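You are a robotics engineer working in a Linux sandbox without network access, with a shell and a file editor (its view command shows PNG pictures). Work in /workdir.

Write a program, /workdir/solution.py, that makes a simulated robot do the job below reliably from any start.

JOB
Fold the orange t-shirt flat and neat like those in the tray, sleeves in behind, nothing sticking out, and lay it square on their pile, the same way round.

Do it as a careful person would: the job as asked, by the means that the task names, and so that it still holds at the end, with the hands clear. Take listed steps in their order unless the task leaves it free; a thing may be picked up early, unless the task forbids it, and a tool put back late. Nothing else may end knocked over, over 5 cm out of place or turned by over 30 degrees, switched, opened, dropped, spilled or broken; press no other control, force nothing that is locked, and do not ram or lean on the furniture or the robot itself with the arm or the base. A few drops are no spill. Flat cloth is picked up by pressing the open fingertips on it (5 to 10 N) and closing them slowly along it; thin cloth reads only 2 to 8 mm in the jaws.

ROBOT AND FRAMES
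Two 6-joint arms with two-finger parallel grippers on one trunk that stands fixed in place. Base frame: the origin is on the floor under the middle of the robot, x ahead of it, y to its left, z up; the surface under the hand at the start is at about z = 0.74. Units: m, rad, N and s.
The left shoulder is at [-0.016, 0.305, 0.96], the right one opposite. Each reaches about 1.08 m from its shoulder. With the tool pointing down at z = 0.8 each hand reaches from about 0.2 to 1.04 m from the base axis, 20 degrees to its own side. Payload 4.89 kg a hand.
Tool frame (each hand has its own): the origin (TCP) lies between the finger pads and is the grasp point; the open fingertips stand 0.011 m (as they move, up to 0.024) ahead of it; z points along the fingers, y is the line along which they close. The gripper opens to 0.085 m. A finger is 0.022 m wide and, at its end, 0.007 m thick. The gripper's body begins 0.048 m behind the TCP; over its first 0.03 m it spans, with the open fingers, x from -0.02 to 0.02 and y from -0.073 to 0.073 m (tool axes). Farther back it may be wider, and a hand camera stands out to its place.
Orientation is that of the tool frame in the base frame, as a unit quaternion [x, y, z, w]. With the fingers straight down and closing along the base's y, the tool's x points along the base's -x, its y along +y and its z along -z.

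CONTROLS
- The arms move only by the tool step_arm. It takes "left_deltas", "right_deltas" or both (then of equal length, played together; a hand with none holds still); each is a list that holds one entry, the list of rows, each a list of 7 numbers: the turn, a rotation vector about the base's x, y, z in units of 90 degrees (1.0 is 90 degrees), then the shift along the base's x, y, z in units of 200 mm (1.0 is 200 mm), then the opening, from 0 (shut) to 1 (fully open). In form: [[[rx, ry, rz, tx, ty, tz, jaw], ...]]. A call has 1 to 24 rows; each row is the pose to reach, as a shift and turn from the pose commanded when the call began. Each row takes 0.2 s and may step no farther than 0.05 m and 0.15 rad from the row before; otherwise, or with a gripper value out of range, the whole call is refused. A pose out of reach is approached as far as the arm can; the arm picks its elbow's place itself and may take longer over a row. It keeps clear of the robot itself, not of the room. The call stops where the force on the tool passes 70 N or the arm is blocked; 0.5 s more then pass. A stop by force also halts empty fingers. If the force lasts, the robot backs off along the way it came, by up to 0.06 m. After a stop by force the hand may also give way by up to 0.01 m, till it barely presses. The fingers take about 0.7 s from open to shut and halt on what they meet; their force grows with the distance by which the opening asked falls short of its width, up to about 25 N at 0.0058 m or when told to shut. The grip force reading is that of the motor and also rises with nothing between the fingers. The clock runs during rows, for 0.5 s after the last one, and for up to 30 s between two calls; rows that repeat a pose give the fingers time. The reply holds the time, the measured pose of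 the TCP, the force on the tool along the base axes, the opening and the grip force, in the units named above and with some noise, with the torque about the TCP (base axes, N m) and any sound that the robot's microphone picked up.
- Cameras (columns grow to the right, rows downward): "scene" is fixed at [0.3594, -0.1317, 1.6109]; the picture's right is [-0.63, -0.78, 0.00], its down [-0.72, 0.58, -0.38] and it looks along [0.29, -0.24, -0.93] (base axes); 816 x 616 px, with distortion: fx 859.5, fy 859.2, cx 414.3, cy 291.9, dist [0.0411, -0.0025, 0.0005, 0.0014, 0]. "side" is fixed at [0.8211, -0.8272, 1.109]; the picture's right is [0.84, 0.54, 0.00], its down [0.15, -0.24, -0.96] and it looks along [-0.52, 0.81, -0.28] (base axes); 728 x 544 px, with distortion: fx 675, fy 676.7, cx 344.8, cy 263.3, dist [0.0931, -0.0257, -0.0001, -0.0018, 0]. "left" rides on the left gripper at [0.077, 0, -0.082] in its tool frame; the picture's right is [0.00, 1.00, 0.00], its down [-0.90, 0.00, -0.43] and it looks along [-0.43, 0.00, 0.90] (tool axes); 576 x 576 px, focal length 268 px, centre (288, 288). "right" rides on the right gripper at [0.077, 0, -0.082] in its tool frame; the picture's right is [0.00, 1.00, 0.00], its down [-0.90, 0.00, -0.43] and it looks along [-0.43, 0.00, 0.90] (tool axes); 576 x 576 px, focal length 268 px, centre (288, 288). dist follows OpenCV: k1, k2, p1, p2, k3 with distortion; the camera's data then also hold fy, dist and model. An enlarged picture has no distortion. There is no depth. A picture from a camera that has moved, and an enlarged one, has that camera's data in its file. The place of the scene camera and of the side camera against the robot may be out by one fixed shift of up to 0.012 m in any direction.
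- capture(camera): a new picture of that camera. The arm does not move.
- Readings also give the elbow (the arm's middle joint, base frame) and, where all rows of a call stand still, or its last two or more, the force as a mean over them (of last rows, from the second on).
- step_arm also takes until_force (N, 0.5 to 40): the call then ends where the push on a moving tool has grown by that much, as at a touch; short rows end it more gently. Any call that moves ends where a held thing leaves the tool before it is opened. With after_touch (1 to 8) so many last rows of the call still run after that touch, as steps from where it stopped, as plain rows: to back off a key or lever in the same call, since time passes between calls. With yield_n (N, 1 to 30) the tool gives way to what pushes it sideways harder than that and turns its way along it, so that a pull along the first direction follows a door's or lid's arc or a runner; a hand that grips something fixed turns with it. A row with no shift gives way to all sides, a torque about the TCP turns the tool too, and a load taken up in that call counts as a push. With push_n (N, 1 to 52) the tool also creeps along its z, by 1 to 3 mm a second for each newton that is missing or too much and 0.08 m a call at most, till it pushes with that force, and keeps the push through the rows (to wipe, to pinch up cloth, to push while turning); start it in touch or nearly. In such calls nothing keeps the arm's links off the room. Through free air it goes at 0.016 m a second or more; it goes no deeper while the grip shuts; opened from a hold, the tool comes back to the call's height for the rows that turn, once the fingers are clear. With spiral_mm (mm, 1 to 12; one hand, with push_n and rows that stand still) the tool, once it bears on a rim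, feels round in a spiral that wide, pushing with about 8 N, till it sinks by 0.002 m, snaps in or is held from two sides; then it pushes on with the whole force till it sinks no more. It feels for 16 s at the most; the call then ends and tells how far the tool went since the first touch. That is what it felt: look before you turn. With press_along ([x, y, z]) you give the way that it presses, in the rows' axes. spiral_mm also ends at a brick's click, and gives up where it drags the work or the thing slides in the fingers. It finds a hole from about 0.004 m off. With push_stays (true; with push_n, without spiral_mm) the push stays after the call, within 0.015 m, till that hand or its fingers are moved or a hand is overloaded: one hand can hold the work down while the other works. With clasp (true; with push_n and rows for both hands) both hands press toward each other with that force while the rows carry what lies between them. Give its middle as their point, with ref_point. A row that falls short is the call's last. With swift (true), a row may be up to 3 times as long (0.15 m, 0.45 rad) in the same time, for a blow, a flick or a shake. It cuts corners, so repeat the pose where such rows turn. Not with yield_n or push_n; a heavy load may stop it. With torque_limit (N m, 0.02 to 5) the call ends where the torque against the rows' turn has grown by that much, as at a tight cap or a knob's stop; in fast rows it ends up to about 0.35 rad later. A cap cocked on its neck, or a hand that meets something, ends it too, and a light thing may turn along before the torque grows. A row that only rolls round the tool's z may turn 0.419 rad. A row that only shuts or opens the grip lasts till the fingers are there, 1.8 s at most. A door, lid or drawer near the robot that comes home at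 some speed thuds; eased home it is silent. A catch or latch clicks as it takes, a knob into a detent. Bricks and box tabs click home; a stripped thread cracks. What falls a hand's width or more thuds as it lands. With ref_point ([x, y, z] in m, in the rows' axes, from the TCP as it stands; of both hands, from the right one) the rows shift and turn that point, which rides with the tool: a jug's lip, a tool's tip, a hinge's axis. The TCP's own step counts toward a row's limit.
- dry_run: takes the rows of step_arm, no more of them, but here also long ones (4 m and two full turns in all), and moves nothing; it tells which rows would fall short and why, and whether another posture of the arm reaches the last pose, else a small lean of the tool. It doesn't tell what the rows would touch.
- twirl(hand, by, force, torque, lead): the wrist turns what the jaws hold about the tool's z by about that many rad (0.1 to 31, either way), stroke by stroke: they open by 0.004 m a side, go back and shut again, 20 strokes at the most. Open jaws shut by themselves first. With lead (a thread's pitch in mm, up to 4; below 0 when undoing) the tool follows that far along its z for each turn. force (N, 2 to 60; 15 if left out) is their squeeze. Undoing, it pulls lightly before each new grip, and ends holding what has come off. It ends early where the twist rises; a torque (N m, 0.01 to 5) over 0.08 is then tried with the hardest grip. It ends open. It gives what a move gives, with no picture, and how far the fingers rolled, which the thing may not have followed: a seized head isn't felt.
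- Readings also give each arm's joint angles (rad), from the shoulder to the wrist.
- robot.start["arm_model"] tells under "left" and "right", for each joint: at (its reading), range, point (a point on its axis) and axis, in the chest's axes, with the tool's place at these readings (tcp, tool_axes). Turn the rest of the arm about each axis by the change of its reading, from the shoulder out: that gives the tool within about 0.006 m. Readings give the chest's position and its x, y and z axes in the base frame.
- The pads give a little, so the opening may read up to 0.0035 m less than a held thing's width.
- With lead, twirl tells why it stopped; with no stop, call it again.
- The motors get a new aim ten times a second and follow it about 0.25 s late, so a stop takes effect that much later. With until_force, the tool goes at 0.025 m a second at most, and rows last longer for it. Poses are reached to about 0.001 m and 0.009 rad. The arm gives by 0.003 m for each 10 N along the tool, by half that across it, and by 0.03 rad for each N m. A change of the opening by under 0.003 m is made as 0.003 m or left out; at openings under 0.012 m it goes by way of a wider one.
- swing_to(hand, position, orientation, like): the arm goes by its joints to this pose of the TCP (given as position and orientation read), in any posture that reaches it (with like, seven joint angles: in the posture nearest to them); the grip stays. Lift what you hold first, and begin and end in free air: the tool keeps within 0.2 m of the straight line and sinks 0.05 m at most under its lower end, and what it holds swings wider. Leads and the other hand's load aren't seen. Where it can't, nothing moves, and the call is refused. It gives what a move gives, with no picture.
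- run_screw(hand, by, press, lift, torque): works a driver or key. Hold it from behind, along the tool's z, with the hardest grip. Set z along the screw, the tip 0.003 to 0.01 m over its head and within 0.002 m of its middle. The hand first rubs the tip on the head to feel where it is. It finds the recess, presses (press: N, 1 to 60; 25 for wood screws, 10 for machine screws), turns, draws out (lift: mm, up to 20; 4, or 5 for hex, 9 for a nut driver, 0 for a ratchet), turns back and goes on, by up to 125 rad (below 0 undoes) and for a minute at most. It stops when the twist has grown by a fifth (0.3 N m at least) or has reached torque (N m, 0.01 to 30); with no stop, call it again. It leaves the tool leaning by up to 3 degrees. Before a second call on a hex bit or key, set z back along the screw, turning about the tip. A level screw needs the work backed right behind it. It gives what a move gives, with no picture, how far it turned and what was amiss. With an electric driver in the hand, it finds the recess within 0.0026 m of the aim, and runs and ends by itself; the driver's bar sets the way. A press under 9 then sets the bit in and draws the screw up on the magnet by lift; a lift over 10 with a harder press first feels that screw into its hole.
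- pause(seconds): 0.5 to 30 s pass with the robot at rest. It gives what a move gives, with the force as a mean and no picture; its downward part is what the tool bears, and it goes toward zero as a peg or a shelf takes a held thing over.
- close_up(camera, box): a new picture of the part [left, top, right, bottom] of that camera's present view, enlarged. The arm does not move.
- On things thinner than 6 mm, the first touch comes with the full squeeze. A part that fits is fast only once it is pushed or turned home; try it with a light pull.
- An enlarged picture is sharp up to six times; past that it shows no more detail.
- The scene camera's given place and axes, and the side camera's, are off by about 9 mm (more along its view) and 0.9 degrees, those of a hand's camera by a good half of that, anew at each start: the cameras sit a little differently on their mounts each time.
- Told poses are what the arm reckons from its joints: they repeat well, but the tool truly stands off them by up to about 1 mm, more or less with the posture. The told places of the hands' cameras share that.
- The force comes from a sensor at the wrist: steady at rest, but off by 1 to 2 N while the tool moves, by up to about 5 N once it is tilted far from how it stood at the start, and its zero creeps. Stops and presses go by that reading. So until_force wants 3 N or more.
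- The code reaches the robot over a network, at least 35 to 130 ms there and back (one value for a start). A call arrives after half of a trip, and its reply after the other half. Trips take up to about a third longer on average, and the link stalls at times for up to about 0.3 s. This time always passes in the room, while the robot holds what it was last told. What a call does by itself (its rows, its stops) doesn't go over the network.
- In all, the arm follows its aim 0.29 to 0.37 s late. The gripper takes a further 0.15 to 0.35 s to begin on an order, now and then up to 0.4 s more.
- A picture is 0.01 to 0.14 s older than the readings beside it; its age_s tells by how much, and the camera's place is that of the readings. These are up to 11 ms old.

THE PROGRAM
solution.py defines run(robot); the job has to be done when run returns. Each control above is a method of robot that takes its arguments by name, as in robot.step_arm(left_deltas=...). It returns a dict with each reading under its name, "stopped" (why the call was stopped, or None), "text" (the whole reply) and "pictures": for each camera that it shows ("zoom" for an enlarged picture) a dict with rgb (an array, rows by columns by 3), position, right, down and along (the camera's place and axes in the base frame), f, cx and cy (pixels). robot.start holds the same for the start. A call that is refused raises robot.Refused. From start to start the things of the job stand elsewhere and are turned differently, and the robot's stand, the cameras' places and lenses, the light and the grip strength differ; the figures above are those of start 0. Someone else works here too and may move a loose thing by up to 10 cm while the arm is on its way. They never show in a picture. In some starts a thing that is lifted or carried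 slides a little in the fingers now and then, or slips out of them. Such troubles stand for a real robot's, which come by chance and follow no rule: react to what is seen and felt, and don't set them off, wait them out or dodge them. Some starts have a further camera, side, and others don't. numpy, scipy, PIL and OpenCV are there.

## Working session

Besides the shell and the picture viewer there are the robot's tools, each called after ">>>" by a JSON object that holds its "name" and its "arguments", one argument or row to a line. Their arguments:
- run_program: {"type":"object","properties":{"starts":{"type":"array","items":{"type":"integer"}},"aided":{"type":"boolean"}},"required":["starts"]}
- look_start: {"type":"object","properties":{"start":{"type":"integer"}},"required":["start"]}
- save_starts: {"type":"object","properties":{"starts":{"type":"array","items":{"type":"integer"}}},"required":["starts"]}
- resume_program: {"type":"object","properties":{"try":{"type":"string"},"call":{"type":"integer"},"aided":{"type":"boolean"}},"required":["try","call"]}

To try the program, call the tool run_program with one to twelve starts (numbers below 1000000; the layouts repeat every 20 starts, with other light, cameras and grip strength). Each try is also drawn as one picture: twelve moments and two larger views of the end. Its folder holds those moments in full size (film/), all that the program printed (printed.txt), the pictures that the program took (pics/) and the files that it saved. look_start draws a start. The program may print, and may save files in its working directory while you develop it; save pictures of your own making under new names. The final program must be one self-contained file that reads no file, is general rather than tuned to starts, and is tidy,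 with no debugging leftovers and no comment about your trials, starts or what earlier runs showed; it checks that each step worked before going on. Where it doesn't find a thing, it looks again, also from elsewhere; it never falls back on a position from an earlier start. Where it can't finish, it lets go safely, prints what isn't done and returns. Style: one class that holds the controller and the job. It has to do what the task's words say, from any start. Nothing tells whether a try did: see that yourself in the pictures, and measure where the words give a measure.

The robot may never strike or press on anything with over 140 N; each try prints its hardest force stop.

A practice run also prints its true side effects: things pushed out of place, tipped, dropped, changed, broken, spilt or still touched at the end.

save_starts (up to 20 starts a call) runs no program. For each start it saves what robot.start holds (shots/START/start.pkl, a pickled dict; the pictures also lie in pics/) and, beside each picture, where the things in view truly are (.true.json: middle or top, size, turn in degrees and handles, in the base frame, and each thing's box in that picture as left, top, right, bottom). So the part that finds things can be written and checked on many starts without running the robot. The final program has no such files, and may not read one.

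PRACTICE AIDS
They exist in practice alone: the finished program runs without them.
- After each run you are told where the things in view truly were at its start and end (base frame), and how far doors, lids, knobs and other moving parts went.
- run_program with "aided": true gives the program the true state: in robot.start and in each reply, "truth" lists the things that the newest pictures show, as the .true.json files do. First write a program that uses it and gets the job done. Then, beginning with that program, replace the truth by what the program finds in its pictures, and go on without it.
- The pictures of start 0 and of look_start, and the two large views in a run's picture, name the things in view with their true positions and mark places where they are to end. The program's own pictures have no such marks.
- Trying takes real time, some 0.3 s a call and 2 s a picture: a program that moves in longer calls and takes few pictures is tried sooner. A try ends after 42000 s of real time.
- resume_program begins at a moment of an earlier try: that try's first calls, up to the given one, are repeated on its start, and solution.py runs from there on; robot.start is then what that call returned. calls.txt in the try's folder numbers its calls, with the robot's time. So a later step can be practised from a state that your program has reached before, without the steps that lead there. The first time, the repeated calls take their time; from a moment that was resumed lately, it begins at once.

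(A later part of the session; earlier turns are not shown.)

View /workdir/view/a.png

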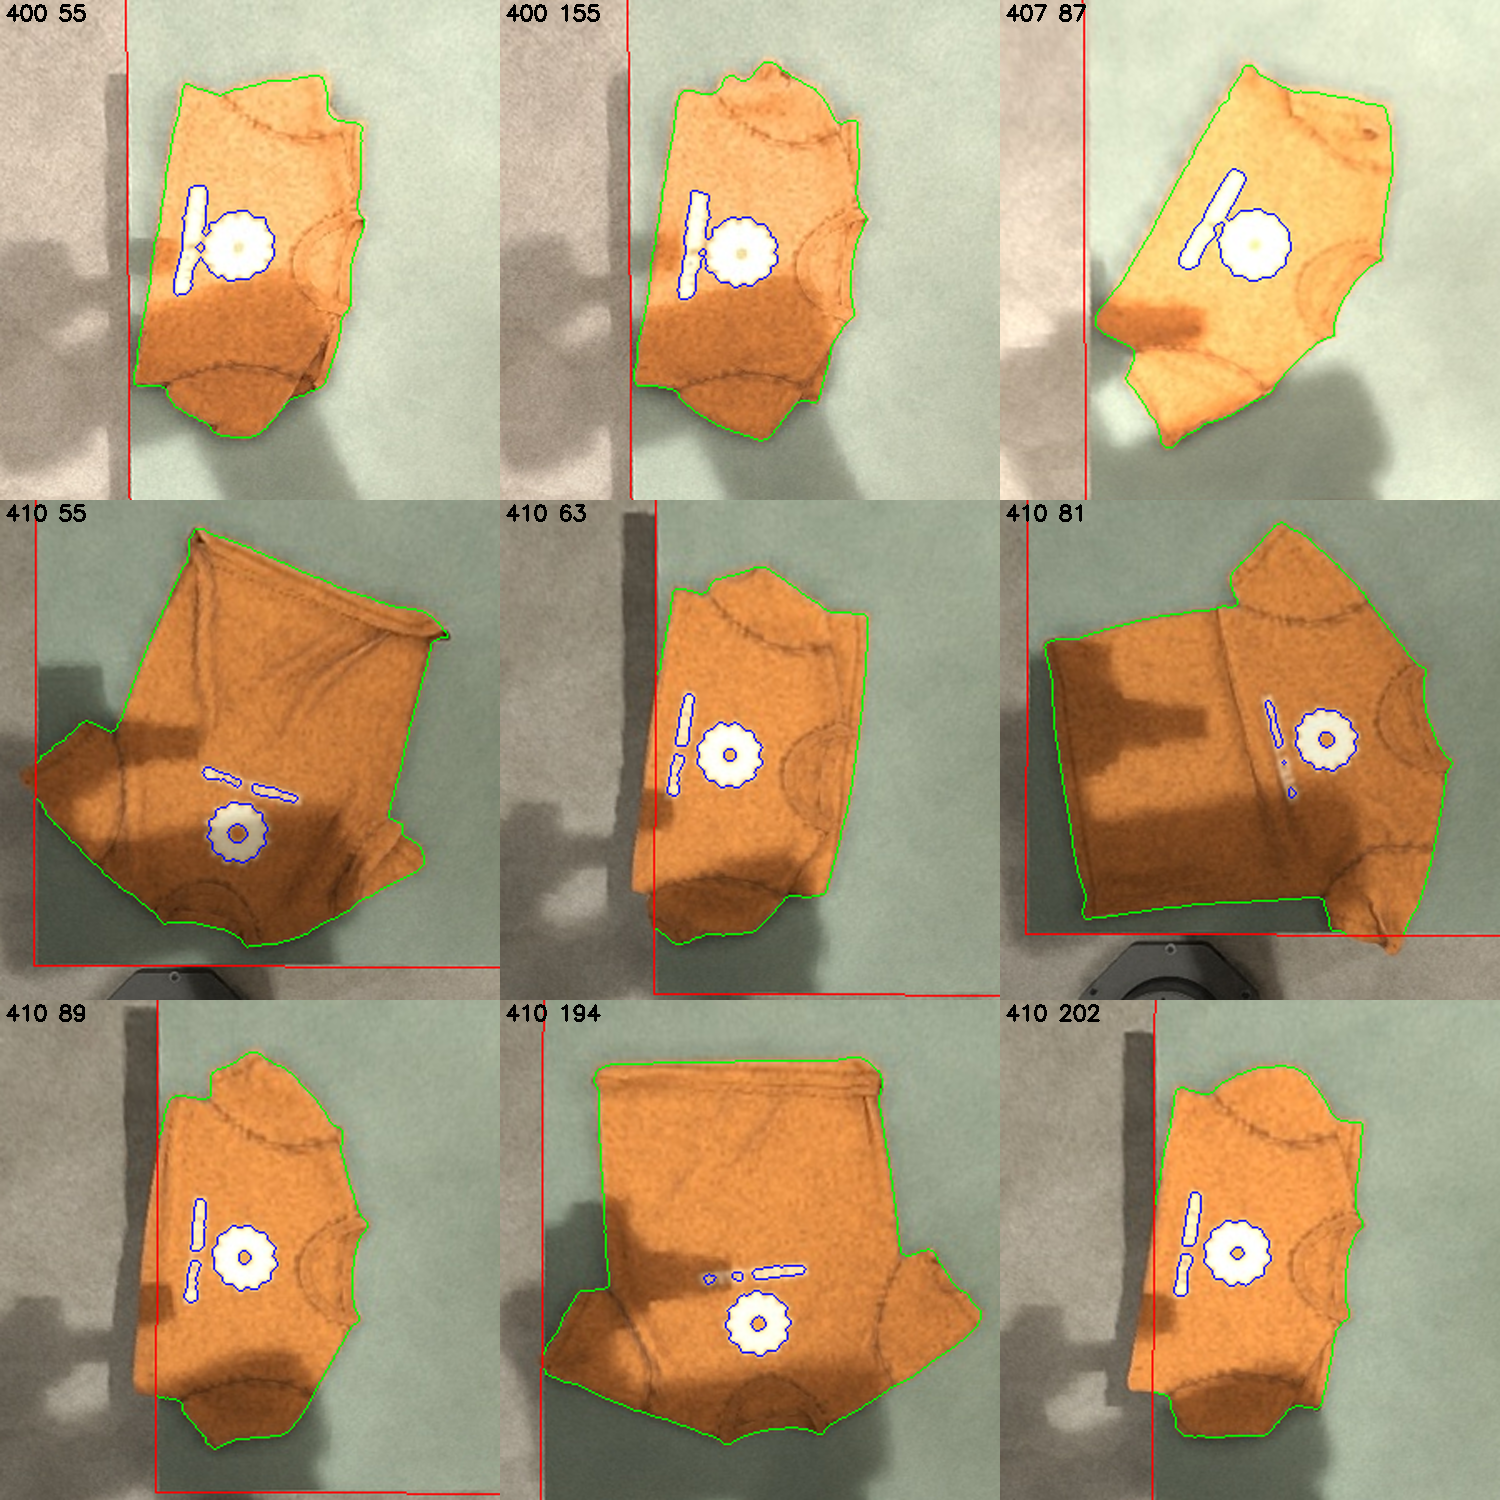

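```bash
cd /workdir; for k in 401 403 405 406 407 409 413 414 416 418; do awk '/STACK/{s=1} s&&/push_n/{print FILENAME, $0; getline; if ($0 ~ /#/) print "      next", $0; s=0}' runs/036_start$k/log.txt | sed 's/runs.036_start//; s/.log.txt//; s/left_de.*rows//' | cut -c1-170; done; grep -B8 "disturbed" runs/036_start405/log.txt | cut -c1-200
```

```text
401 [ 384.8  2583]   #205  11 dt 3.7  | l [0.674, -0.154, 0.768] w0.0056 F[1.8, -0.4, 8.0] | r [0.862, -0.151, 0.768] w0.0068 F[1.7, 0.3, 7.8]
      next [ 389.1  2680]   #206  17 dt 4.3  | l [0.332, -0.103, 1.195] w0.0056 F[2.6, -0.5, 0.4] | r [0.52, -0.118, 1.195] w0.0064 F[-1.0, -0.8, -1.1]
403 [ 427.0  2824]   #229  11 dt 3.0  | l [0.826, -0.038, 0.77] w0.0039 F[-1.3, -1.5, 8.3] | r [0.771, -0.217, 0.77] w0.0059 F[-0.6, -0.4, 9.5]
      next [ 431.3  2930]   #230  18 dt 4.3  | l [0.507, -0.237, 1.195] w0.0036 F[1.3, -0.1, 0.6] | r [0.687, -0.296, 1.196] w0.0056 F[-0.3, 0.5, 0.9]
405 [ 685.7  4501]   #356  11 dt 2.9  | l [0.677, -0.171, 0.771] w0.0061 F[3.0, -0.7, 7.2] | r [0.85, -0.135, 0.769] w0.0064 F[-1.4, 2.0, 7.4]
      next [ 689.7  4568]   #357  16 dt 4.0  | l [0.399, -0.198, 1.195] w0.0049 F[2.8, -1.3, -0.1] | r [0.569, -0.246, 1.196] w0.0061 F[-2.9, 1.5, -1.0]
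406 [ 495.5  3224]   #253  11 dt 3.0  | l [0.689, -0.063, 0.769] w0.0056 F[0.5, -1.7, 7.0] | r [0.869, -0.094, 0.769] w0.0064 F[1.0, 0.6, 7.6]
      next [ 499.5  3280]   #254  16 dt 4.0  | l [0.333, -0.15, 1.194] w0.0052 F[3.3, -1.0, -0.7] | r [0.518, -0.166, 1.196] w0.0060 F[-2.7, 1.1, -0.2]
407 [ 770.7  4341]   #432 right_d,push_n,press_a rows 11 dt 2.8  | r [0.506, -0.076, 0.768] w0.0036 F[0.7, -0.6, 7.3]
      next [ 776.1  4422]   #433 right_d,swift rows 19 dt 5.4  | r [0.56, -0.386, 0.811] w0.0036 F[-0.6, 0.4, 0.6]
407 [ 979.1  5373]   #535  11 dt 2.9  | l [0.453, -0.0, 0.77] w0.0044 F[1.8, -1.8, 6.7] | r [0.654, -0.003, 0.769] w0.0060 F[0.7, -0.2, 8.5]
      next [ 983.1  5422]   #536  16 dt 4.0  | l [0.73, -0.225, 1.191] w0.0040 F[1.2, -3.0, 0.1] | r [0.898, -0.339, 1.194] w0.0056 F[-1.3, 0.7, 0.6]
409 [ 409.1  2645]   #229  11 dt 3.5  | l [0.62, 0.088, 0.769] w0.0057 F[1.7, -2.7, 8.7] | r [0.619, -0.092, 0.77] w0.0068 F[0.9, -0.4, 6.7]
      next [ 413.4  2757]   #230  18 dt 4.3  | l [0.449, -0.203, 1.198] w0.0047 F[2.7, -0.6, -0.1] | r [0.625, -0.243, 1.196] w0.0065 F[-2.0, 0.6, -1.0]
413 [ 515.3  3431]   #277  11 dt 2.9  | l [0.645, 0.067, 0.769] w0.0027 F[0.6, 0.1, 7.1] | r [0.641, -0.121, 0.769] w0.0045 F[-0.2, 0.8, 7.3]
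413 [ 549.3  3527]   #305  11 dt 2.9  | l [0.66, 0.067, 0.769] w0.0053 F[-0.4, -0.1, 8.6] | r [0.654, -0.106, 0.769] w0.0073 F[-0.4, 0.4, 8.5]
      next [ 553.5  3572]   #306  18 dt 4.2  | l [0.694, -0.248, 1.194] w0.0032 F[3.8, -4.7, -0.4] | r [0.84, -0.356, 1.197] w0.0065 F[-4.1, 3.1, 0.8]
414 [ 409.3  2498]   #211  11 dt 3.6  | l [0.755, 0.151, 0.769] w0.0055 F[1.7, -1.3, 8.7] | r [0.868, 0.018, 0.77] w0.0065 F[1.7, -0.2, 8.2]
      next [ 413.4  2567]   #212  17 dt 4.1  | l [0.461, -0.19, 1.195] w0.0053 F[3.2, 0.0, 0.7] | r [0.649, -0.23, 1.194] w0.0060 F[-2.0, 1.2, -0.7]
416 [ 460.0  3232]   #242  11 dt 3.6  | l [0.854, -0.014, 0.768] w0.0054 F[0.1, -0.1, 7.5] | r [0.792, -0.181, 0.77] w0.0071 F[0.7, 1.4, 8.3]
      next [ 465.2  3302]   #243  18 dt 5.2  | l [0.529, -0.217, 1.193] w0.0051 F[1.4, -0.2, -1.0] | r [0.708, -0.27, 1.196] w0.0065 F[-0.7, 0.5, 0.1]
418 [ 376.1  2329]   #205  11 dt 3.6  | l [0.842, -0.038, 0.769] w0.0029 F[-0.1, -2.4, 7.9] | r [0.779, -0.216, 0.771] w0.0070 F[-0.2, 0.0, 8.1]
418 [ 484.6  2598]   #285 right_d,push_n,press_a rows 11 dt 3.6  | r [0.538, -0.045, 0.769] w0.0067 F[0.9, 1.0, 9.0]
      next [ 489.2  2705]   #286 right_d,swift rows 19 dt 4.6  | r [0.438, -0.451, 0.811] w0.0064 F[-0.1, 0.5, -0.2]
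418 [ 741.0  4241]   #410  11 dt 3.0  | l [0.67, 0.051, 0.768] w0.0045 F[0.3, -2.6, 8.2] | r [0.675, -0.138, 0.769] w0.0064 F[1.1, -0.7, 8.2]
      next [ 745.2  4305]   #411  17 dt 4.2  | l [0.6, -0.254, 1.194] w0.0038 F[0.8, -2.1, -0.2] | r [0.774, -0.342, 1.195] w0.0061 F[-2.0, 0.9, -0.2]
[ 642.6  4409]   #323 right_d rows 24 dt 5.6  | r [0.421, -0.601, 0.757] w0.0847 F[-0.8, -2.1, 0.7]
[ 645.7  4413]   #324 right_d rows 12 dt 3.1  | r [0.427, -0.476, 0.924] w0.0847 F[-1.3, 0.2, 0.5]
[ 647.7  4414]   #325 right_d,swift rows 6 dt 2.0  | r [0.519, -0.323, 1.184] w0.0847 F[-0.5, 0.2, 0.6]
[ 647.7  4415] SLID [ 0.475 -0.329 -0.287]
[ 649.1  4416]   #327 right_d,swift rows 2 dt 1.4  | r [0.518, -0.329, 1.184] w0.0847 F[-0.6, 0.3, 0.9]
[ 649.1  4416] PIC 108 pile corners [[0.852, -0.066, 0.742], [0.926, -0.377, 0.744], [0.886, -0.445, 0.755], [0.774, -0.043, 0.741]] neck [0.922, -0.235, 0.747] open 0.5 top 0.772
[ 649.1  4416] PILE [ 0.475 -0.325] -17.0 [0.224 0.2  ] ([0.478, -0.323, 0.776], -106.0) tray [ 0.475 -0.329 -0.287] [0.321 0.272] ([0.475, -0.329, 0.747], -107.0)
[ 651.0  4418]   #329 right_d,swift rows 4 dt 1.9  | r [0.808, -0.245, 1.184] w0.0847 F[-0.2, 0.6, 0.2]
[ 651.0  4418] TROUBLE the halved shirt has been disturbed
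```

```bash
cd /workdir; SIZE=235 python3 dev/seq.py view/a.png 8 036_start401 036_start403 036_start405:0:16 036_start406 036_start409 036_start413:2:8 036_start418:0:16; ls -la view/a.png
```

```text
-rw-r--r-- 1 agent agent 4227698 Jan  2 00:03 view/a.png
```

```bash
cd /workdir && wc -l src/*.py && cat dev/mk.sh && cat src/a_head.py
```

```text
  207 src/a_head.py
  300 src/b_motion.py
  315 src/c_vision.py
  226 src/d_spread.py
  319 src/e_fold.py
  140 src/x_base.py
   27 src/x_exp.py
  107 src/z_dev.py
 1641 total
cd /workdir/src && cat a_head.py b_motion.py c_vision.py d_spread.py e_fold.py z_dev.py > ../solution.py && cp ../solution.py ../dev/lib_build.py
"""Spread a crumpled t-shirt, fold it, and lay it on the pile in the tray.

The right hand's camera does the looking.  Its pictures are warped onto a map of the table, where
the shirt is matched with its flat pattern.  The tub is slid aside to make room.  The shirt is hung
from two corners and laid out again until it lies flat and face up, then hung by its waist and laid
down in half, hem underneath.  The tray is slid within reach of both arms, and the shirt is hung by
one side and lowered onto the pile so that both sleeves turn in behind.  If it does not lie neatly
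there it is taken off and folded anew.  Last, the tray and the tub are slid back to their places.
"""
import itertools

import cv2
import numpy as np
from scipy.optimize import least_squares
from scipy.spatial.transform import Rotation

HANDS = ("left", "right")
INWARD = {"left": -1.0, "right": 1.0}
OTHER = {"left": "right", "right": "left"}
QUARTER = np.pi / 2

# The arms (m).
UPPER_ARM, FOREARM, STRETCHED = 0.425, 0.392, 0.80
SIDE_STEP, WRIST, HAND = 0.134, 0.100, 0.266     # sideways offset, wrist link, wrist to fingertip
FINGERTIP = 0.024                                # shut fingertips ahead of the TCP
TOO_NEAR, TOO_FAR = 0.31, 1.075                  # a fingertip's distance from its arm's base
TWIST = 2.85                                     # how far a hand may turn against its arm (rad)
ARM_GAP = 0.008                                  # the least room between the two arms
TUB_RIM = 0.085                                  # the height of the tub's walls
TRANSIT = 0.16                                   # fingertips this high pass over all that is on the table

# The map: rows run from far to near, columns from left to right.
CELL, FAR, LEFT, MAP_SIZE = 0.002, 1.35, 0.40, (850, 630)
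BINS = 24                                        # directions that an edge is sorted into

# Half of the flat shirt, as (along from the hem, across from the middle).
HEM_AND_SIDE = [(0, 0), (0, 0.168), (0.27, 0.177)]
SLEEVE = [(0.27, 0.177), (0.255, 0.212), (0.335, 0.272), (0.42, 0.15)]
YOKE = [(0.42, 0.15), (0.462, 0.07), (0.475, 0.056), (0.464, 0.025), (0.464, 0)]
SEAMS = [[(0.016, 0), (0.016, 0.155)], [(0.285, 0.17), (0.325, 0.148), (0.37, 0.143), (0.41, 0.148)], [(0.449, 0), (0.452, 0.04)]]
PRINT = [(0.34, 0.025), (0.315, 0), (0.365, 0), (0.282, 0.01), (0.282, 0.03), (0.282, 0.05)]
BEYOND = [(-0.03, 0), (-0.03, 0.2), (0.17, 0.21), (0.2, 0.29), (0.33, 0.32), (0.45, 0.29), (0.5, 0.17), (0.505, 0)]
BODY = [(0, 0.05), (0, 0.168), (0.09, 0.17), (0.18, 0.174), (0.26, 0.2), (0.34, 0.21), (0.42, 0.16), (0.475, 0.056),
        (0.38, 0.06), (0.24, 0.06), (0.1, 0.06)]  # points on the shirt with its sleeves drooping
EMBLEM = 0.34                                    # how far along the middle of the printed emblem is
SIDE_FOLD = 0.1                                  # how far across the sides are turned under

# Where the shirt may be pinched: along, across, and the way that the fingers close.
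GRIPS = {"hem": (0.018, 0.15, 0.8), "waist": (0.238, 0.148, 0.0), "cuff": (0.39, 0.2, 2.45), "shoulder": (0.416, 0.128, 2.05)}

# Pairs of grips that it may be hung by: whether they are on the same side, and how poorly that spreads it.
HOLDS = [("hem", "hem", -1, 0.0), ("hem", "cuff", 1, 0.3), ("shoulder", "shoulder", -1, 0.4), ("hem", "shoulder", 1, 0.5),
         ("cuff", "cuff", -1, 0.5), ("waist", "waist", -1, 0.0)]


def heading(angle):
    return np.stack([np.cos(angle), np.sin(angle)], -1)


def bearing(vector):
    return np.arctan2(vector[..., 1], vector[..., 0])


def wrap(angle, period=2 * np.pi):
    return (angle + period / 2) % period - period / 2


def length_of(vector):
    return np.linalg.norm(vector, axis=-1)


def lack(amount, wanted):
    return np.maximum(0.0, wanted - amount)


def grid(*axes):
    return np.stack(np.meshgrid(*axes, indexing="ij"), -1).reshape(-1, len(axes))


def joined(xy, third):
    """Points with a height, or frames: points with an angle."""
    xy = np.asarray(xy, float)
    return np.concatenate([xy, np.broadcast_to(third, xy.shape[:-1])[..., None]], -1)


def placed(frame, points):
    """Points given as (along, across) in a frame (x, y, angle), as points on the table."""
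    points = np.asarray(points, float)
    return frame[..., :2] + points[..., :1] * heading(frame[..., 2]) + points[..., 1:] * heading(frame[..., 2] + QUARTER)


def within(frame, points):
    """The reverse of placed."""
    offset = np.asarray(points) - frame[..., :2]
    return np.stack([np.sum(offset * heading(frame[..., 2] + turn), -1) for turn in (0, QUARTER)], -1)


def shifted(frame, along=0.0, across=0.0, turn=0.0):
    return joined(placed(frame, (along, across)), frame[..., 2] + turn)


def between(right, left):
    """The frame midway between two points that points from the first to the second."""
    right, left = np.asarray(right), np.asarray(left)
    return joined((right + left) / 2, QUARTER + wrap(bearing(left - right) - QUARTER))


def abreast(frame, hold, h, lean=0.0, **rest):
    """A station with both hands on a frame that points from the right one to the left one, leaning to its left."""
    return {hand: dict(rest, xy=placed(frame, (-INWARD[hand] * hold["half"], 0)), h=h, yaw=frame[..., 2] + hold["twist"][hand],
                       lean=placed(frame * (0, 0, 1), (-INWARD[hand] * hold["splay"], lean))) for hand in HANDS}


def mirrored(half):
    return np.array(list(half) + [(u, -v) for u, v in reversed(half)])


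def grip_of(name, side):
    """A grip on one side of the pattern, as (along, across, closing)."""
    return np.multiply(GRIPS[name], (1, side, side))


def rectangle(size):
    return np.array([(1, 1), (1, -1), (-1, -1), (-1, 1)]) * size / 2


def box_gap(points, frame, size):
    """How far points lie outside a rectangle, or inside it if below 0."""
    beyond = abs(within(frame, points)) - size / 2
    return length_of(np.maximum(beyond, 0)) + np.minimum(beyond.max(-1), 0)


def refined(path, parts):
    """A path along the first axis, with each of its legs cut into so many parts."""
    legs = np.moveaxis(np.linspace(path[:-1], path[1:], parts, endpoint=False), 0, 1)
    return np.concatenate([legs.reshape(-1, *path.shape[1:]), path[-1:]])


def probes(line, sides=(1, -1), step=0.016):
    """Rows of (along, across, outward angle), evenly spaced on a line of the pattern."""
    rows = [(*point, bearing(np.subtract(b, a)) + QUARTER) for a, b in zip(line, line[1:])
            for point in np.linspace(a, b, 2 * max(1, round(length_of(np.subtract(b, a)) / step)) + 1)[1::2]]
    return np.vstack([np.multiply(rows, (1, side, side)) for side in sides])


def cells(points):
    """Map coordinates (column, row) of points on the table."""
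    return (np.array([LEFT, FAR]) - np.asarray(points)[..., ::-1]) / CELL


def points_of(mask):
    return np.column_stack([FAR - rows * CELL, LEFT - columns * CELL])


def drawn(polygon):
    mask = np.zeros(MAP_SIZE[::-1], np.uint8)
    return cv2.fillPoly(mask, [np.round(cells(polygon) * 8).astype(np.int32)], 1, shift=3) > 0


def disc(centre, radius):
    return drawn(centre + radius * heading(np.arange(0, 2 * np.pi, 0.2)))


def sampled(layer, points):
    index = np.clip(np.round(cells(points)).astype(int), 0, np.array(MAP_SIZE) - 1)
    return layer[index[..., 1], index[..., 0]]


def morphed(mask, operation, radius):
    size = 2 * max(1, round(radius / CELL)) + 1
    return cv2.morphologyEx(mask.astype(np.uint8), operation, cv2.getStructuringElement(cv2.MORPH_ELLIPSE, (size, size))) > 0


def rim_of(mask):
    return mask & ~morphed(mask, cv2.MORPH_ERODE, CELL)


def patches(mask):
    """The outlines of a mask's patches, the largest first."""
    outlines = cv2.findContours(mask.astype(np.uint8), cv2.RETR_EXTERNAL, cv2.CHAIN_APPROX_SIMPLE)[0]
    return sorted(outlines, key=cv2.contourArea, reverse=True)


def filled(outlines):
    return cv2.drawContours(np.zeros(MAP_SIZE[::-1], np.uint8), outlines, -1, 1, cv2.FILLED) > 0


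def largest(mask):
    """The largest patch of a mask, with its holes filled."""
    return filled(patches(mask)[:1])


def hulls(outlines):
    return filled([cv2.convexHull(outline) for outline in outlines])


def depth_in(mask):
    """Each cell's distance from the rim of a mask, negative outside."""
    inside, outside = (cv2.distanceTransform(m.astype(np.uint8), cv2.DIST_L2, 5) for m in (mask, ~mask))
    return np.clip((inside - outside) * CELL, -1, 1)


def area(mask):
    return np.count_nonzero(mask) * CELL ** 2
```

```bash
cd /workdir && cat src/b_motion.py
```

```text
class ShirtFolder:
    """The controller and the job.

    A spot is a hand's pose: fingertips at xy and h over the table, turned by yaw, the wrist leaning
    along lean, opened to jaw.  A station gives a spot, or changes to it, for one hand or both.
    A step that goes wrong raises RuntimeError; the job then goes on from a new look.
    """

    def __init__(self, robot):
        self.robot = robot
        self.reading = start = robot.start
        self.table = 0.74
        self.shoulder = {hand: np.add(start["chest position"], start["arm_model"][hand]["point"][0]) for hand in HANDS}
        self.sent = {hand: self.measured(hand) for hand in HANDS}
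        self.at = {hand: self.spot_of(hand) for hand in HANDS}
        self.middle = (self.at["left"]["xy"] + self.at["right"]["xy"]) / 2 + (0.15, -0.1)
        self.mount = np.zeros(6)             # correction of the right camera's turn and place
        self.tint = None                     # the table's colour
        self.edge = self.room = None         # maps of the distance from the table's edge and from other things
        self.tray = self.tray_size = None    # the tray's frame and size
        self.tray_home = None                # where the tray belongs, while it is slid in
        self.tub = self.tub_size = None      # the tub's frame and size
        self.tub_home = None                 # where the tub belongs, while it is slid aside
        self.pile = self.pile_size = None    # the pile's frame within the tray's, and its size
        self.pile_top = 0.04
        self.plans = {}                      # the lays worth trying, by the grips held, the sense and whether they end face up
        self.history = []                    # how the shirt has been held so far
        self.ends = []                       # where the hands last laid it down

    # ------------------------------------------------------------------ a model of the arms

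    def reach(self, hand, xy, h):
        """The arm's bearing, and the outward tilt that the hand needs (below 0: has to spare)."""
        away = np.asarray(xy) - self.shoulder[hand][:2]
        distance = np.maximum(length_of(away), SIDE_STEP + 0.01)
        out, up = np.sqrt(distance ** 2 - SIDE_STEP ** 2), self.table + h - self.shoulder[hand][2]
        span, hand_span = np.hypot(out, up), np.hypot(WRIST, HAND)
        cosine = (span ** 2 + hand_span ** 2 - STRETCHED ** 2) / (2 * span * hand_span)
        tilt = np.arctan2(out, -up) - np.arccos(np.clip(cosine, -1, 1)) - np.arctan2(WRIST, HAND)
        return bearing(away) - INWARD[hand] * np.arcsin(SIDE_STEP / distance), tilt

    def spare(self, hand, xy, h):
        """How far a place lies inside an arm's reach."""
        distance = length_of(np.asarray(xy) - self.shoulder[hand][:2])
        return np.minimum(TOO_FAR - np.hypot(distance, self.table + h - self.shoulder[hand][2]), distance - TOO_NEAR)

    def tool_axes(self, hand, spot):
        """The tool's x and z at a spot, leaning no more and no less than the arm's reach allows."""
        pan, tilt = self.reach(hand, spot["xy"], spot["h"])
        outward = np.sum(spot["lean"] * heading(pan), -1)
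        least = np.minimum(0.0, (TOO_NEAR - length_of(spot["xy"] - self.shoulder[hand][:2])) / HAND)
        allowed = np.minimum(np.maximum(outward, least), -tilt - 0.2 * length_of(spot["lean"]))
        lean = spot["lean"] + heading(pan) * (allowed - outward)[..., None]
        angle, side = length_of(lean), heading(bearing(lean))
        back = -heading(np.clip(spot["yaw"], pan - TWIST, pan + TWIST))
        part = np.sum(back * side, -1)
        return (joined(back + side * (part * (np.cos(angle) - 1))[..., None], -part * np.sin(angle)),
                joined(-side * np.sin(angle)[..., None], -np.cos(angle)))

    def tool_pose(self, hand, spot):
        x, z = self.tool_axes(hand, spot)
        return joined(spot["xy"], self.table + spot["h"]) - FINGERTIP * z, Rotation.from_matrix(np.column_stack([x, np.cross(z, x), z]))

    def balls(self, hand, spot):
        """The arm at a spot as a chain of balls: their middles and radii.  The last two are the camera, with the hand either way round."""
        x, z = self.tool_axes(hand, spot)
        tip, shoulder = joined(spot["xy"], self.table + spot["h"]), self.shoulder[hand]
        wrist = tip - HAND * z
        pan = self.reach(hand, wrist[..., :2], 0.0)[0]
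        out, side = joined(heading(pan), 0.0), joined(heading(pan + QUARTER), 0.0)
        link, offset, y = np.cross(side, z), INWARD[hand] * SIDE_STEP * side, np.cross(z, x)
        link /= length_of(link)[..., None]
        knee = wrist + WRIST * link
        arm = knee - offset - shoulder
        span = np.minimum(length_of(arm), UPPER_ARM + FOREARM)
        rise = np.arctan2(arm[..., 2], np.sum(arm * out, -1)) + np.arccos(
            np.clip((span ** 2 + UPPER_ARM ** 2 - FOREARM ** 2) / (2 * span * UPPER_ARM), -1, 1))
        upper = UPPER_ARM * joined(np.cos(rise)[..., None] * heading(pan), np.sin(rise))
        elbow, bar = shoulder + upper, tip - 0.088 * z
        links = [(shoulder + 0.3 * offset, shoulder + offset + 0.1 * upper, 0.095, 2),
                 (shoulder + offset + 0.33 * upper, elbow + offset - 0.33 * upper, 0.056, 3),
                 (elbow + 0.65 * offset - 0.02 * upper, elbow + 1.2 * offset - 0.07 * upper, 0.088, 2),
                 (0.77 * elbow + 0.23 * (knee - offset), knee - offset, 0.048, 6), (knee - offset, knee + 0.015 * link, 0.053, 3),
                 (wrist + 0.05 * link, wrist - 0.03 * z, 0.043, 2), (wrist + 0.02 * z, tip - 0.12 * z, 0.045, 3),
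                 (bar - 0.047 * y, bar + 0.047 * y, 0.033, 2), (tip - 0.03 * z, tip, 0.03, 1),
                 (tip - 0.114 * z + 0.08 * x, tip - 0.114 * z - 0.08 * x, 0.028, 2)]
        return (np.concatenate([np.linspace(a, b, count, axis=-2, dtype=np.float32) for a, b, _, count in links], -2),
                np.concatenate([[radius] * count for _, _, radius, count in links], dtype=np.float32))

    @staticmethod
    def gaps(first, second, radii):
        """The least room between each ball of one arm and each of the other, along paths that run along the first axis."""
        second = np.swapaxes(second, -1, -2)
        squares = np.sum(first ** 2, -1, keepdims=True) + np.sum(second ** 2, -2, keepdims=True) - 2 * first @ second
        return np.sqrt(abs(squares).min(0)) - radii - radii[:, None] - ARM_GAP

    def tray_gap(self, points, tray):
        return box_gap(points, tray, self.tray_size)

    @staticmethod
    def path_of(spots, parts):
        """The way through some spots, as one spot that holds arrays."""
        shape = max((np.shape(spot["xy"]) for spot in spots), key=len)
        return {key: refined(np.array([np.broadcast_to(spot[key], size) for spot in spots], float), parts)
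                for key, size in (("xy", shape), ("lean", shape), ("h", shape[:-1]), ("yaw", shape[:-1]))}

    def rehearse(self, stations, tray, parts=1):
        """The least room (m) that stations leave the arms, and by how much to turn each hand for that.

        The hands come to them from above, and may work either way round.  The spots may hold arrays, to try many plans at once.
        """
        if stations[0][min(stations[0])]["h"] < TRANSIT:
            stations = [{hand: dict(spot, h=TRANSIT) for hand, spot in stations[0].items()}] + stations
        ways, chains = [], []
        for hand in stations[0]:
            path = self.path_of([station[hand] for station in stations], parts)
            twist = path["yaw"] - self.reach(hand, path["xy"], 0.0)[0]
            mean = (twist.max(0) + twist.min(0)) / 2
            turns = [wrap(mean, np.pi) - mean, wrap(wrap(mean, np.pi) + np.pi) - mean]
            path["yaw"] = path["yaw"] + turns[0]
            middles, radii = self.balls(hand, path)
            chains.append(middles)
            xy, height = middles[..., :2], middles[..., 2] - self.table
            free = np.hypot(np.maximum(sampled(self.room, xy), 0), np.maximum(height - 0.09, 0))
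            if tray is not None:
                free = np.minimum(free, np.hypot(np.maximum(self.tray_gap(xy, tray), 0), np.maximum(height - 0.03, 0)))
            free[..., -2:] = np.minimum(free, height)[..., -2:]
            tilt = np.arccos(-self.tool_axes(hand, path)[1][..., 2])
            room = np.minimum(self.spare(hand, path["xy"], path["h"]), 0.1 * (0.62 + 10 * np.maximum(path["h"], 0) - tilt))
            ways.append([(np.min([room, (free - radii)[..., used].min(-1), 0.1 * (TWIST + 0.1 - abs(twist + turn))], axis=(0, 1)), turn, used)
                         for turn, used in zip(turns, (np.delete(np.arange(len(radii)), unused) for unused in (-1, -2)))])
        gaps = self.gaps(chains[0], chains[-1], radii) + (0.0 if len(chains) == 2 else np.inf)
        rooms, turns = [], []
        for way in itertools.product(*ways):
            room = np.min([gaps[..., way[0][2][:, None], way[-1][2]].min((-2, -1))] + [one[0] for one in way], axis=0)
            rooms.append(np.minimum(room, 0.035) - 0.002 * sum(abs(wrap(one[1])) > 1 for one in way))
            turns.append([one[1] for one in way])
        return np.max(rooms, axis=0), dict(zip(stations[0], np.choose(np.argmax(rooms, axis=0), turns)))

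    def prepared(self, stations, tray):
        """Stations with each hand the better way round."""
        room, turns = self.rehearse(stations, tray, 3)
        if room < -0.012:
            raise RuntimeError("the arms have no room for the next move")
        return self.turned(stations, turns)

    @staticmethod
    def turned(stations, turns):
        return [{hand: dict(spot, yaw=spot["yaw"] + turns[hand]) for hand, spot in station.items()} for station in stations]

    # ------------------------------------------------------------------ moving

    def measured(self, hand):
        return np.array(self.reading[hand + "_position"]), Rotation.from_quat(self.reading[hand + "_orientation"])

    def spot_of(self, hand):
        """The spot where the readings put a hand."""
        (position, turn), width = self.measured(hand), self.reading[hand + "_width"]
        x, _, z = turn.as_matrix().T
        tip, upright = position + FINGERTIP * z, x + z * x[2] / (1 - z[2])
        pan = self.reach(hand, tip[:2], 0.0)[0]
        return dict(xy=tip[:2], h=tip[2] - self.table, yaw=pan + wrap(bearing(-upright) - pan),
                    lean=heading(bearing(-z)) * np.arccos(min(1.0, -z[2])), jaw=min(1.0, width / 0.085) * (width > 0.02))

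    def play(self, rows, **options):
        """Send rows of (position, turn, jaw) for one hand or both; returns why they were stopped, if they were."""
        for first in range(0, len(next(iter(rows.values()))), 24):
            part = {hand: poses[first:first + 24] for hand, poses in rows.items()}
            deltas = {hand + "_deltas": [[[*((turn * self.sent[hand][1].inv()).as_rotvec() / QUARTER).tolist(),
                                           *((position - self.sent[hand][0]) / 0.2).tolist(), float(jaw)]
                                          for position, turn, jaw in poses]] for hand, poses in part.items()}
            try:
                self.reading = self.robot.step_arm(**deltas, **options)
            except self.robot.Refused as refusal:
                raise RuntimeError("a move was refused: %s" % refusal)
            stopped = self.reading["stopped"]
            miss = max(length_of(poses[-1][0] - self.measured(hand)[0]) for hand, poses in part.items())
            if miss > 0.008 and not stopped and any("out of reach" in key for key in self.reading):
                raise RuntimeError("an arm fell short of its aim")
            for hand, poses in part.items():
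                self.sent[hand], self.at[hand]["jaw"] = poses[-1][:2], poses[-1][2]
                if stopped or "push_n" in options or miss > 0.008:
                    self.sent[hand], spot = self.measured(hand), self.spot_of(hand)
                    self.at[hand].update(xy=spot["xy"], h=spot["h"])
            if stopped:
                return stopped
        return None

    def move(self, stations, **options):
        """Go through stations.  Their spots may also give a speed and a least number of rows."""
        rows = {hand: [] for hand in stations[0]}
        pose = {hand: self.sent[hand] for hand in rows}
        for station in stations:
            pace = next(iter(station.values()))
            step, twist = 0.2 * pace.get("speed", 0.5), 0.135
            if step > 0.049:
                options["swift"], twist = True, min(3.5 * step, 0.4)
            lines = {}
            for hand, changes in station.items():
                old = self.at[hand]
                self.at[hand] = new = {key: np.asarray(changes.get(key, old[key]), float) for key in old}
                spots = [{key: old[key] + s * (new[key] - old[key]) for key in old} for s in np.linspace(0, 1, 17)]
                lines[hand] = [(*pose[hand], old["jaw"])] + [(*self.tool_pose(hand, s), s["jaw"]) for s in spots[1:]]
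                pose[hand] = lines[hand][-1][:2]
            effort = np.max([[max(length_of(b[0] - a[0]) / step, (b[1] * a[1].inv()).magnitude() / twist, 1e-3)
                              for a, b in zip(line, line[1:])] for line in lines.values()], axis=0)
            effort = np.append(0, np.cumsum(effort))
            count = max(pace.get("rows", 1), int(np.ceil(effort[-1])))
            for s in np.interp(np.arange(1, count + 1) / count * effort[-1], effort, np.arange(17)):
                i = min(int(s), 15)
                for hand, line in lines.items():
                    (p, r, j), (q, t, k) = line[i:i + 2]
                    turn = Rotation.from_rotvec((t * r.inv()).as_rotvec() * (s - i)) * r
                    rows[hand].append((p + (s - i) * (q - p), turn, np.clip(j + (s - i) * (k - j), 0, 1)))
        stopped = self.play(rows, **options)
        if stopped and "until_force" not in options:
            raise RuntimeError("a move was stopped: " + stopped)
        return stopped

    def go(self, hand, *spots, **options):
        return self.move([{hand: spot} for spot in spots], **options)

    def travel(self, hand, spot, *further):
        """Go to a spot, over all that is on the table and round the other arm, and on through further spots."""
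        start = dict(self.at[hand], h=max(self.at[hand]["h"], TRANSIT))
        via = {key: (start[key] + np.asarray(spot[key])) / 2 for key in start}
        detours = grid(*[np.arange(-3, 4) * 0.1] * 2, (-0.15, 0, 0.15, 0.3))
        detours = detours[via["h"] + detours[:, 2] > TRANSIT - 0.01]
        path = self.path_of([start, dict(via, xy=via["xy"] + detours[:, :2], h=via["h"] + detours[:, 2]), spot], 7)
        (mine, radii), (other, _) = self.balls(hand, path), self.balls(OTHER[hand], self.at[OTHER[hand]])
        room = self.gaps(mine[None, ..., :-1, :], other[:-1], radii[:-1]).min((-2, -1))
        strain = lack(room, 0.04) + 3 * lack(room, 0.01) + lack(self.spare(hand, path["xy"], path["h"]), -0.02)
        detour = detours[np.argmin(length_of(detours) + 20 * strain.sum(0))]
        first = [dict(h=TRANSIT, speed=0.24)] if self.at[hand]["h"] < TRANSIT - 0.01 else []
        if detour.any():
            first.append(dict(via, xy=via["xy"] + detour[:2], h=via["h"] + detour[2], speed=0.5))
        self.go(hand, *first, spot, *further)

    def park(self, hand="left"):
        """Take a hand out of the other one's way."""
        xy = self.shoulder[hand][:2] + ((0.42, 0.0) if hand == "left" else (0.38, -0.28))
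        if length_of(self.at[hand]["xy"] - xy) > 0.01:
            self.travel(hand, dict(xy=xy, h=0.4, yaw=-0.3, jaw=1, lean=(0, 0), speed=0.6))

    def levelled(self, hand, spot):
        """A spot that leans, where the arm's reach calls for it, only in the way that keeps both fingertips level."""
        pan, tilt = self.reach(hand, spot["xy"], 0.0)
        share = np.cos(spot["yaw"] - pan)
        lean = -np.sign(share) * np.minimum(1.3, (tilt + 0.02) / np.maximum(abs(share) - 0.2, 0.05))
        return dict(spot, lean=np.where((tilt > -0.02)[..., None], heading(spot["yaw"]) * lean[..., None], spot["lean"]))

    def spot_for(self, hand, grip):
        """The spot for a grip (x, y, closing), with the fingers closing as nearly that way as the arm's reach allows."""
        pan, tilt = self.reach(hand, grip[..., :2], 0.0)
        twist = wrap(grip[..., 2] - QUARTER - pan, np.pi)
        yaw = pan + np.where(tilt > -0.02, np.clip(twist, -0.35, 0.35), twist)
        return self.levelled(hand, dict(xy=grip[..., :2], h=0.0, yaw=yaw, jaw=0.45, lean=np.zeros(2)))

    def pinch(self, spots, view=None, least=0.001):
        """Press the open fingertips on the cloth, close them, and check that they hold at least so much of it."""
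        for hand in sorted(spots, reverse=True):
            self.travel(hand, dict(spots[hand], h=spots[hand]["h"] + TRANSIT, speed=0.5))
            if hand == "right" and view:
                self.confirm(view, spots[hand]["xy"])
        self.move([{hand: dict(h=spot["h"] + 0.11, speed=0.2) for hand, spot in spots.items()}])
        self.move([{hand: dict(h=spot["h"] + 0.003 + 0.011 * length_of(spot["lean"]), speed=0.1) for hand, spot in spots.items()}],
                  until_force=6)
        if max(self.at[hand]["h"] - spot["h"] for hand, spot in spots.items()) > 0.05:
            raise RuntimeError("something is in the way of the hands")
        jaws = [1, 1, 1, 1, 0.85, 0.7, 0.55, 0.4, 0.2, 0, 0]
        for _ in range(3):
            rows = {hand: [(self.sent[hand][0] + joined(0.0012 * (i % 2) * heading(spot["yaw"]), 0.0), self.sent[hand][1], spot["jaw"] * jaw)
                           for i, jaw in enumerate(jaws)] for hand, spot in spots.items()}
            if not self.play(rows, push_n=8, press_along=[0, 0, -1]):
                break
            jaws = [0, 0]
        self.check_hold(spots, least)

    def check_hold(self, hands, least=0.001):
        for hand in hands:
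            if self.reading[hand + "_width"] < least:
                raise RuntimeError("the %s hand holds too little cloth" % hand)

    def release(self, hands):
        """Open the hands where they are and lift them off the cloth."""
        self.move([{hand: dict(jaw=0.45, h=max(self.at[hand]["h"] + rise, least), rows=rows, speed=0.24) for hand in hands}
                   for rise, least, rows in ((0.004, 0, 3), (0.008, 0, 2), (0.02, TRANSIT, 1))])

    def touch(self, xy):
        """Feel how high something is with the right hand's shut fingertips."""
        self.travel("right", dict(xy=xy, h=TRANSIT, yaw=0, jaw=0, lean=(0, 0)), dict(h=0.11, speed=0.24))
        if self.go("right", dict(h=-0.03, speed=0.1), until_force=4):
            first = float(self.at["right"]["h"])
            self.go("right", dict(h=first + 0.008, speed=0.1))
            if self.go("right", dict(h=first - 0.012, speed=0.015), until_force=3):
                height = float(self.at["right"]["h"])
                self.go("right", dict(h=TRANSIT, speed=0.24), dict(jaw=1.0))
                return height
        raise RuntimeError("nothing was felt under the hand")
```

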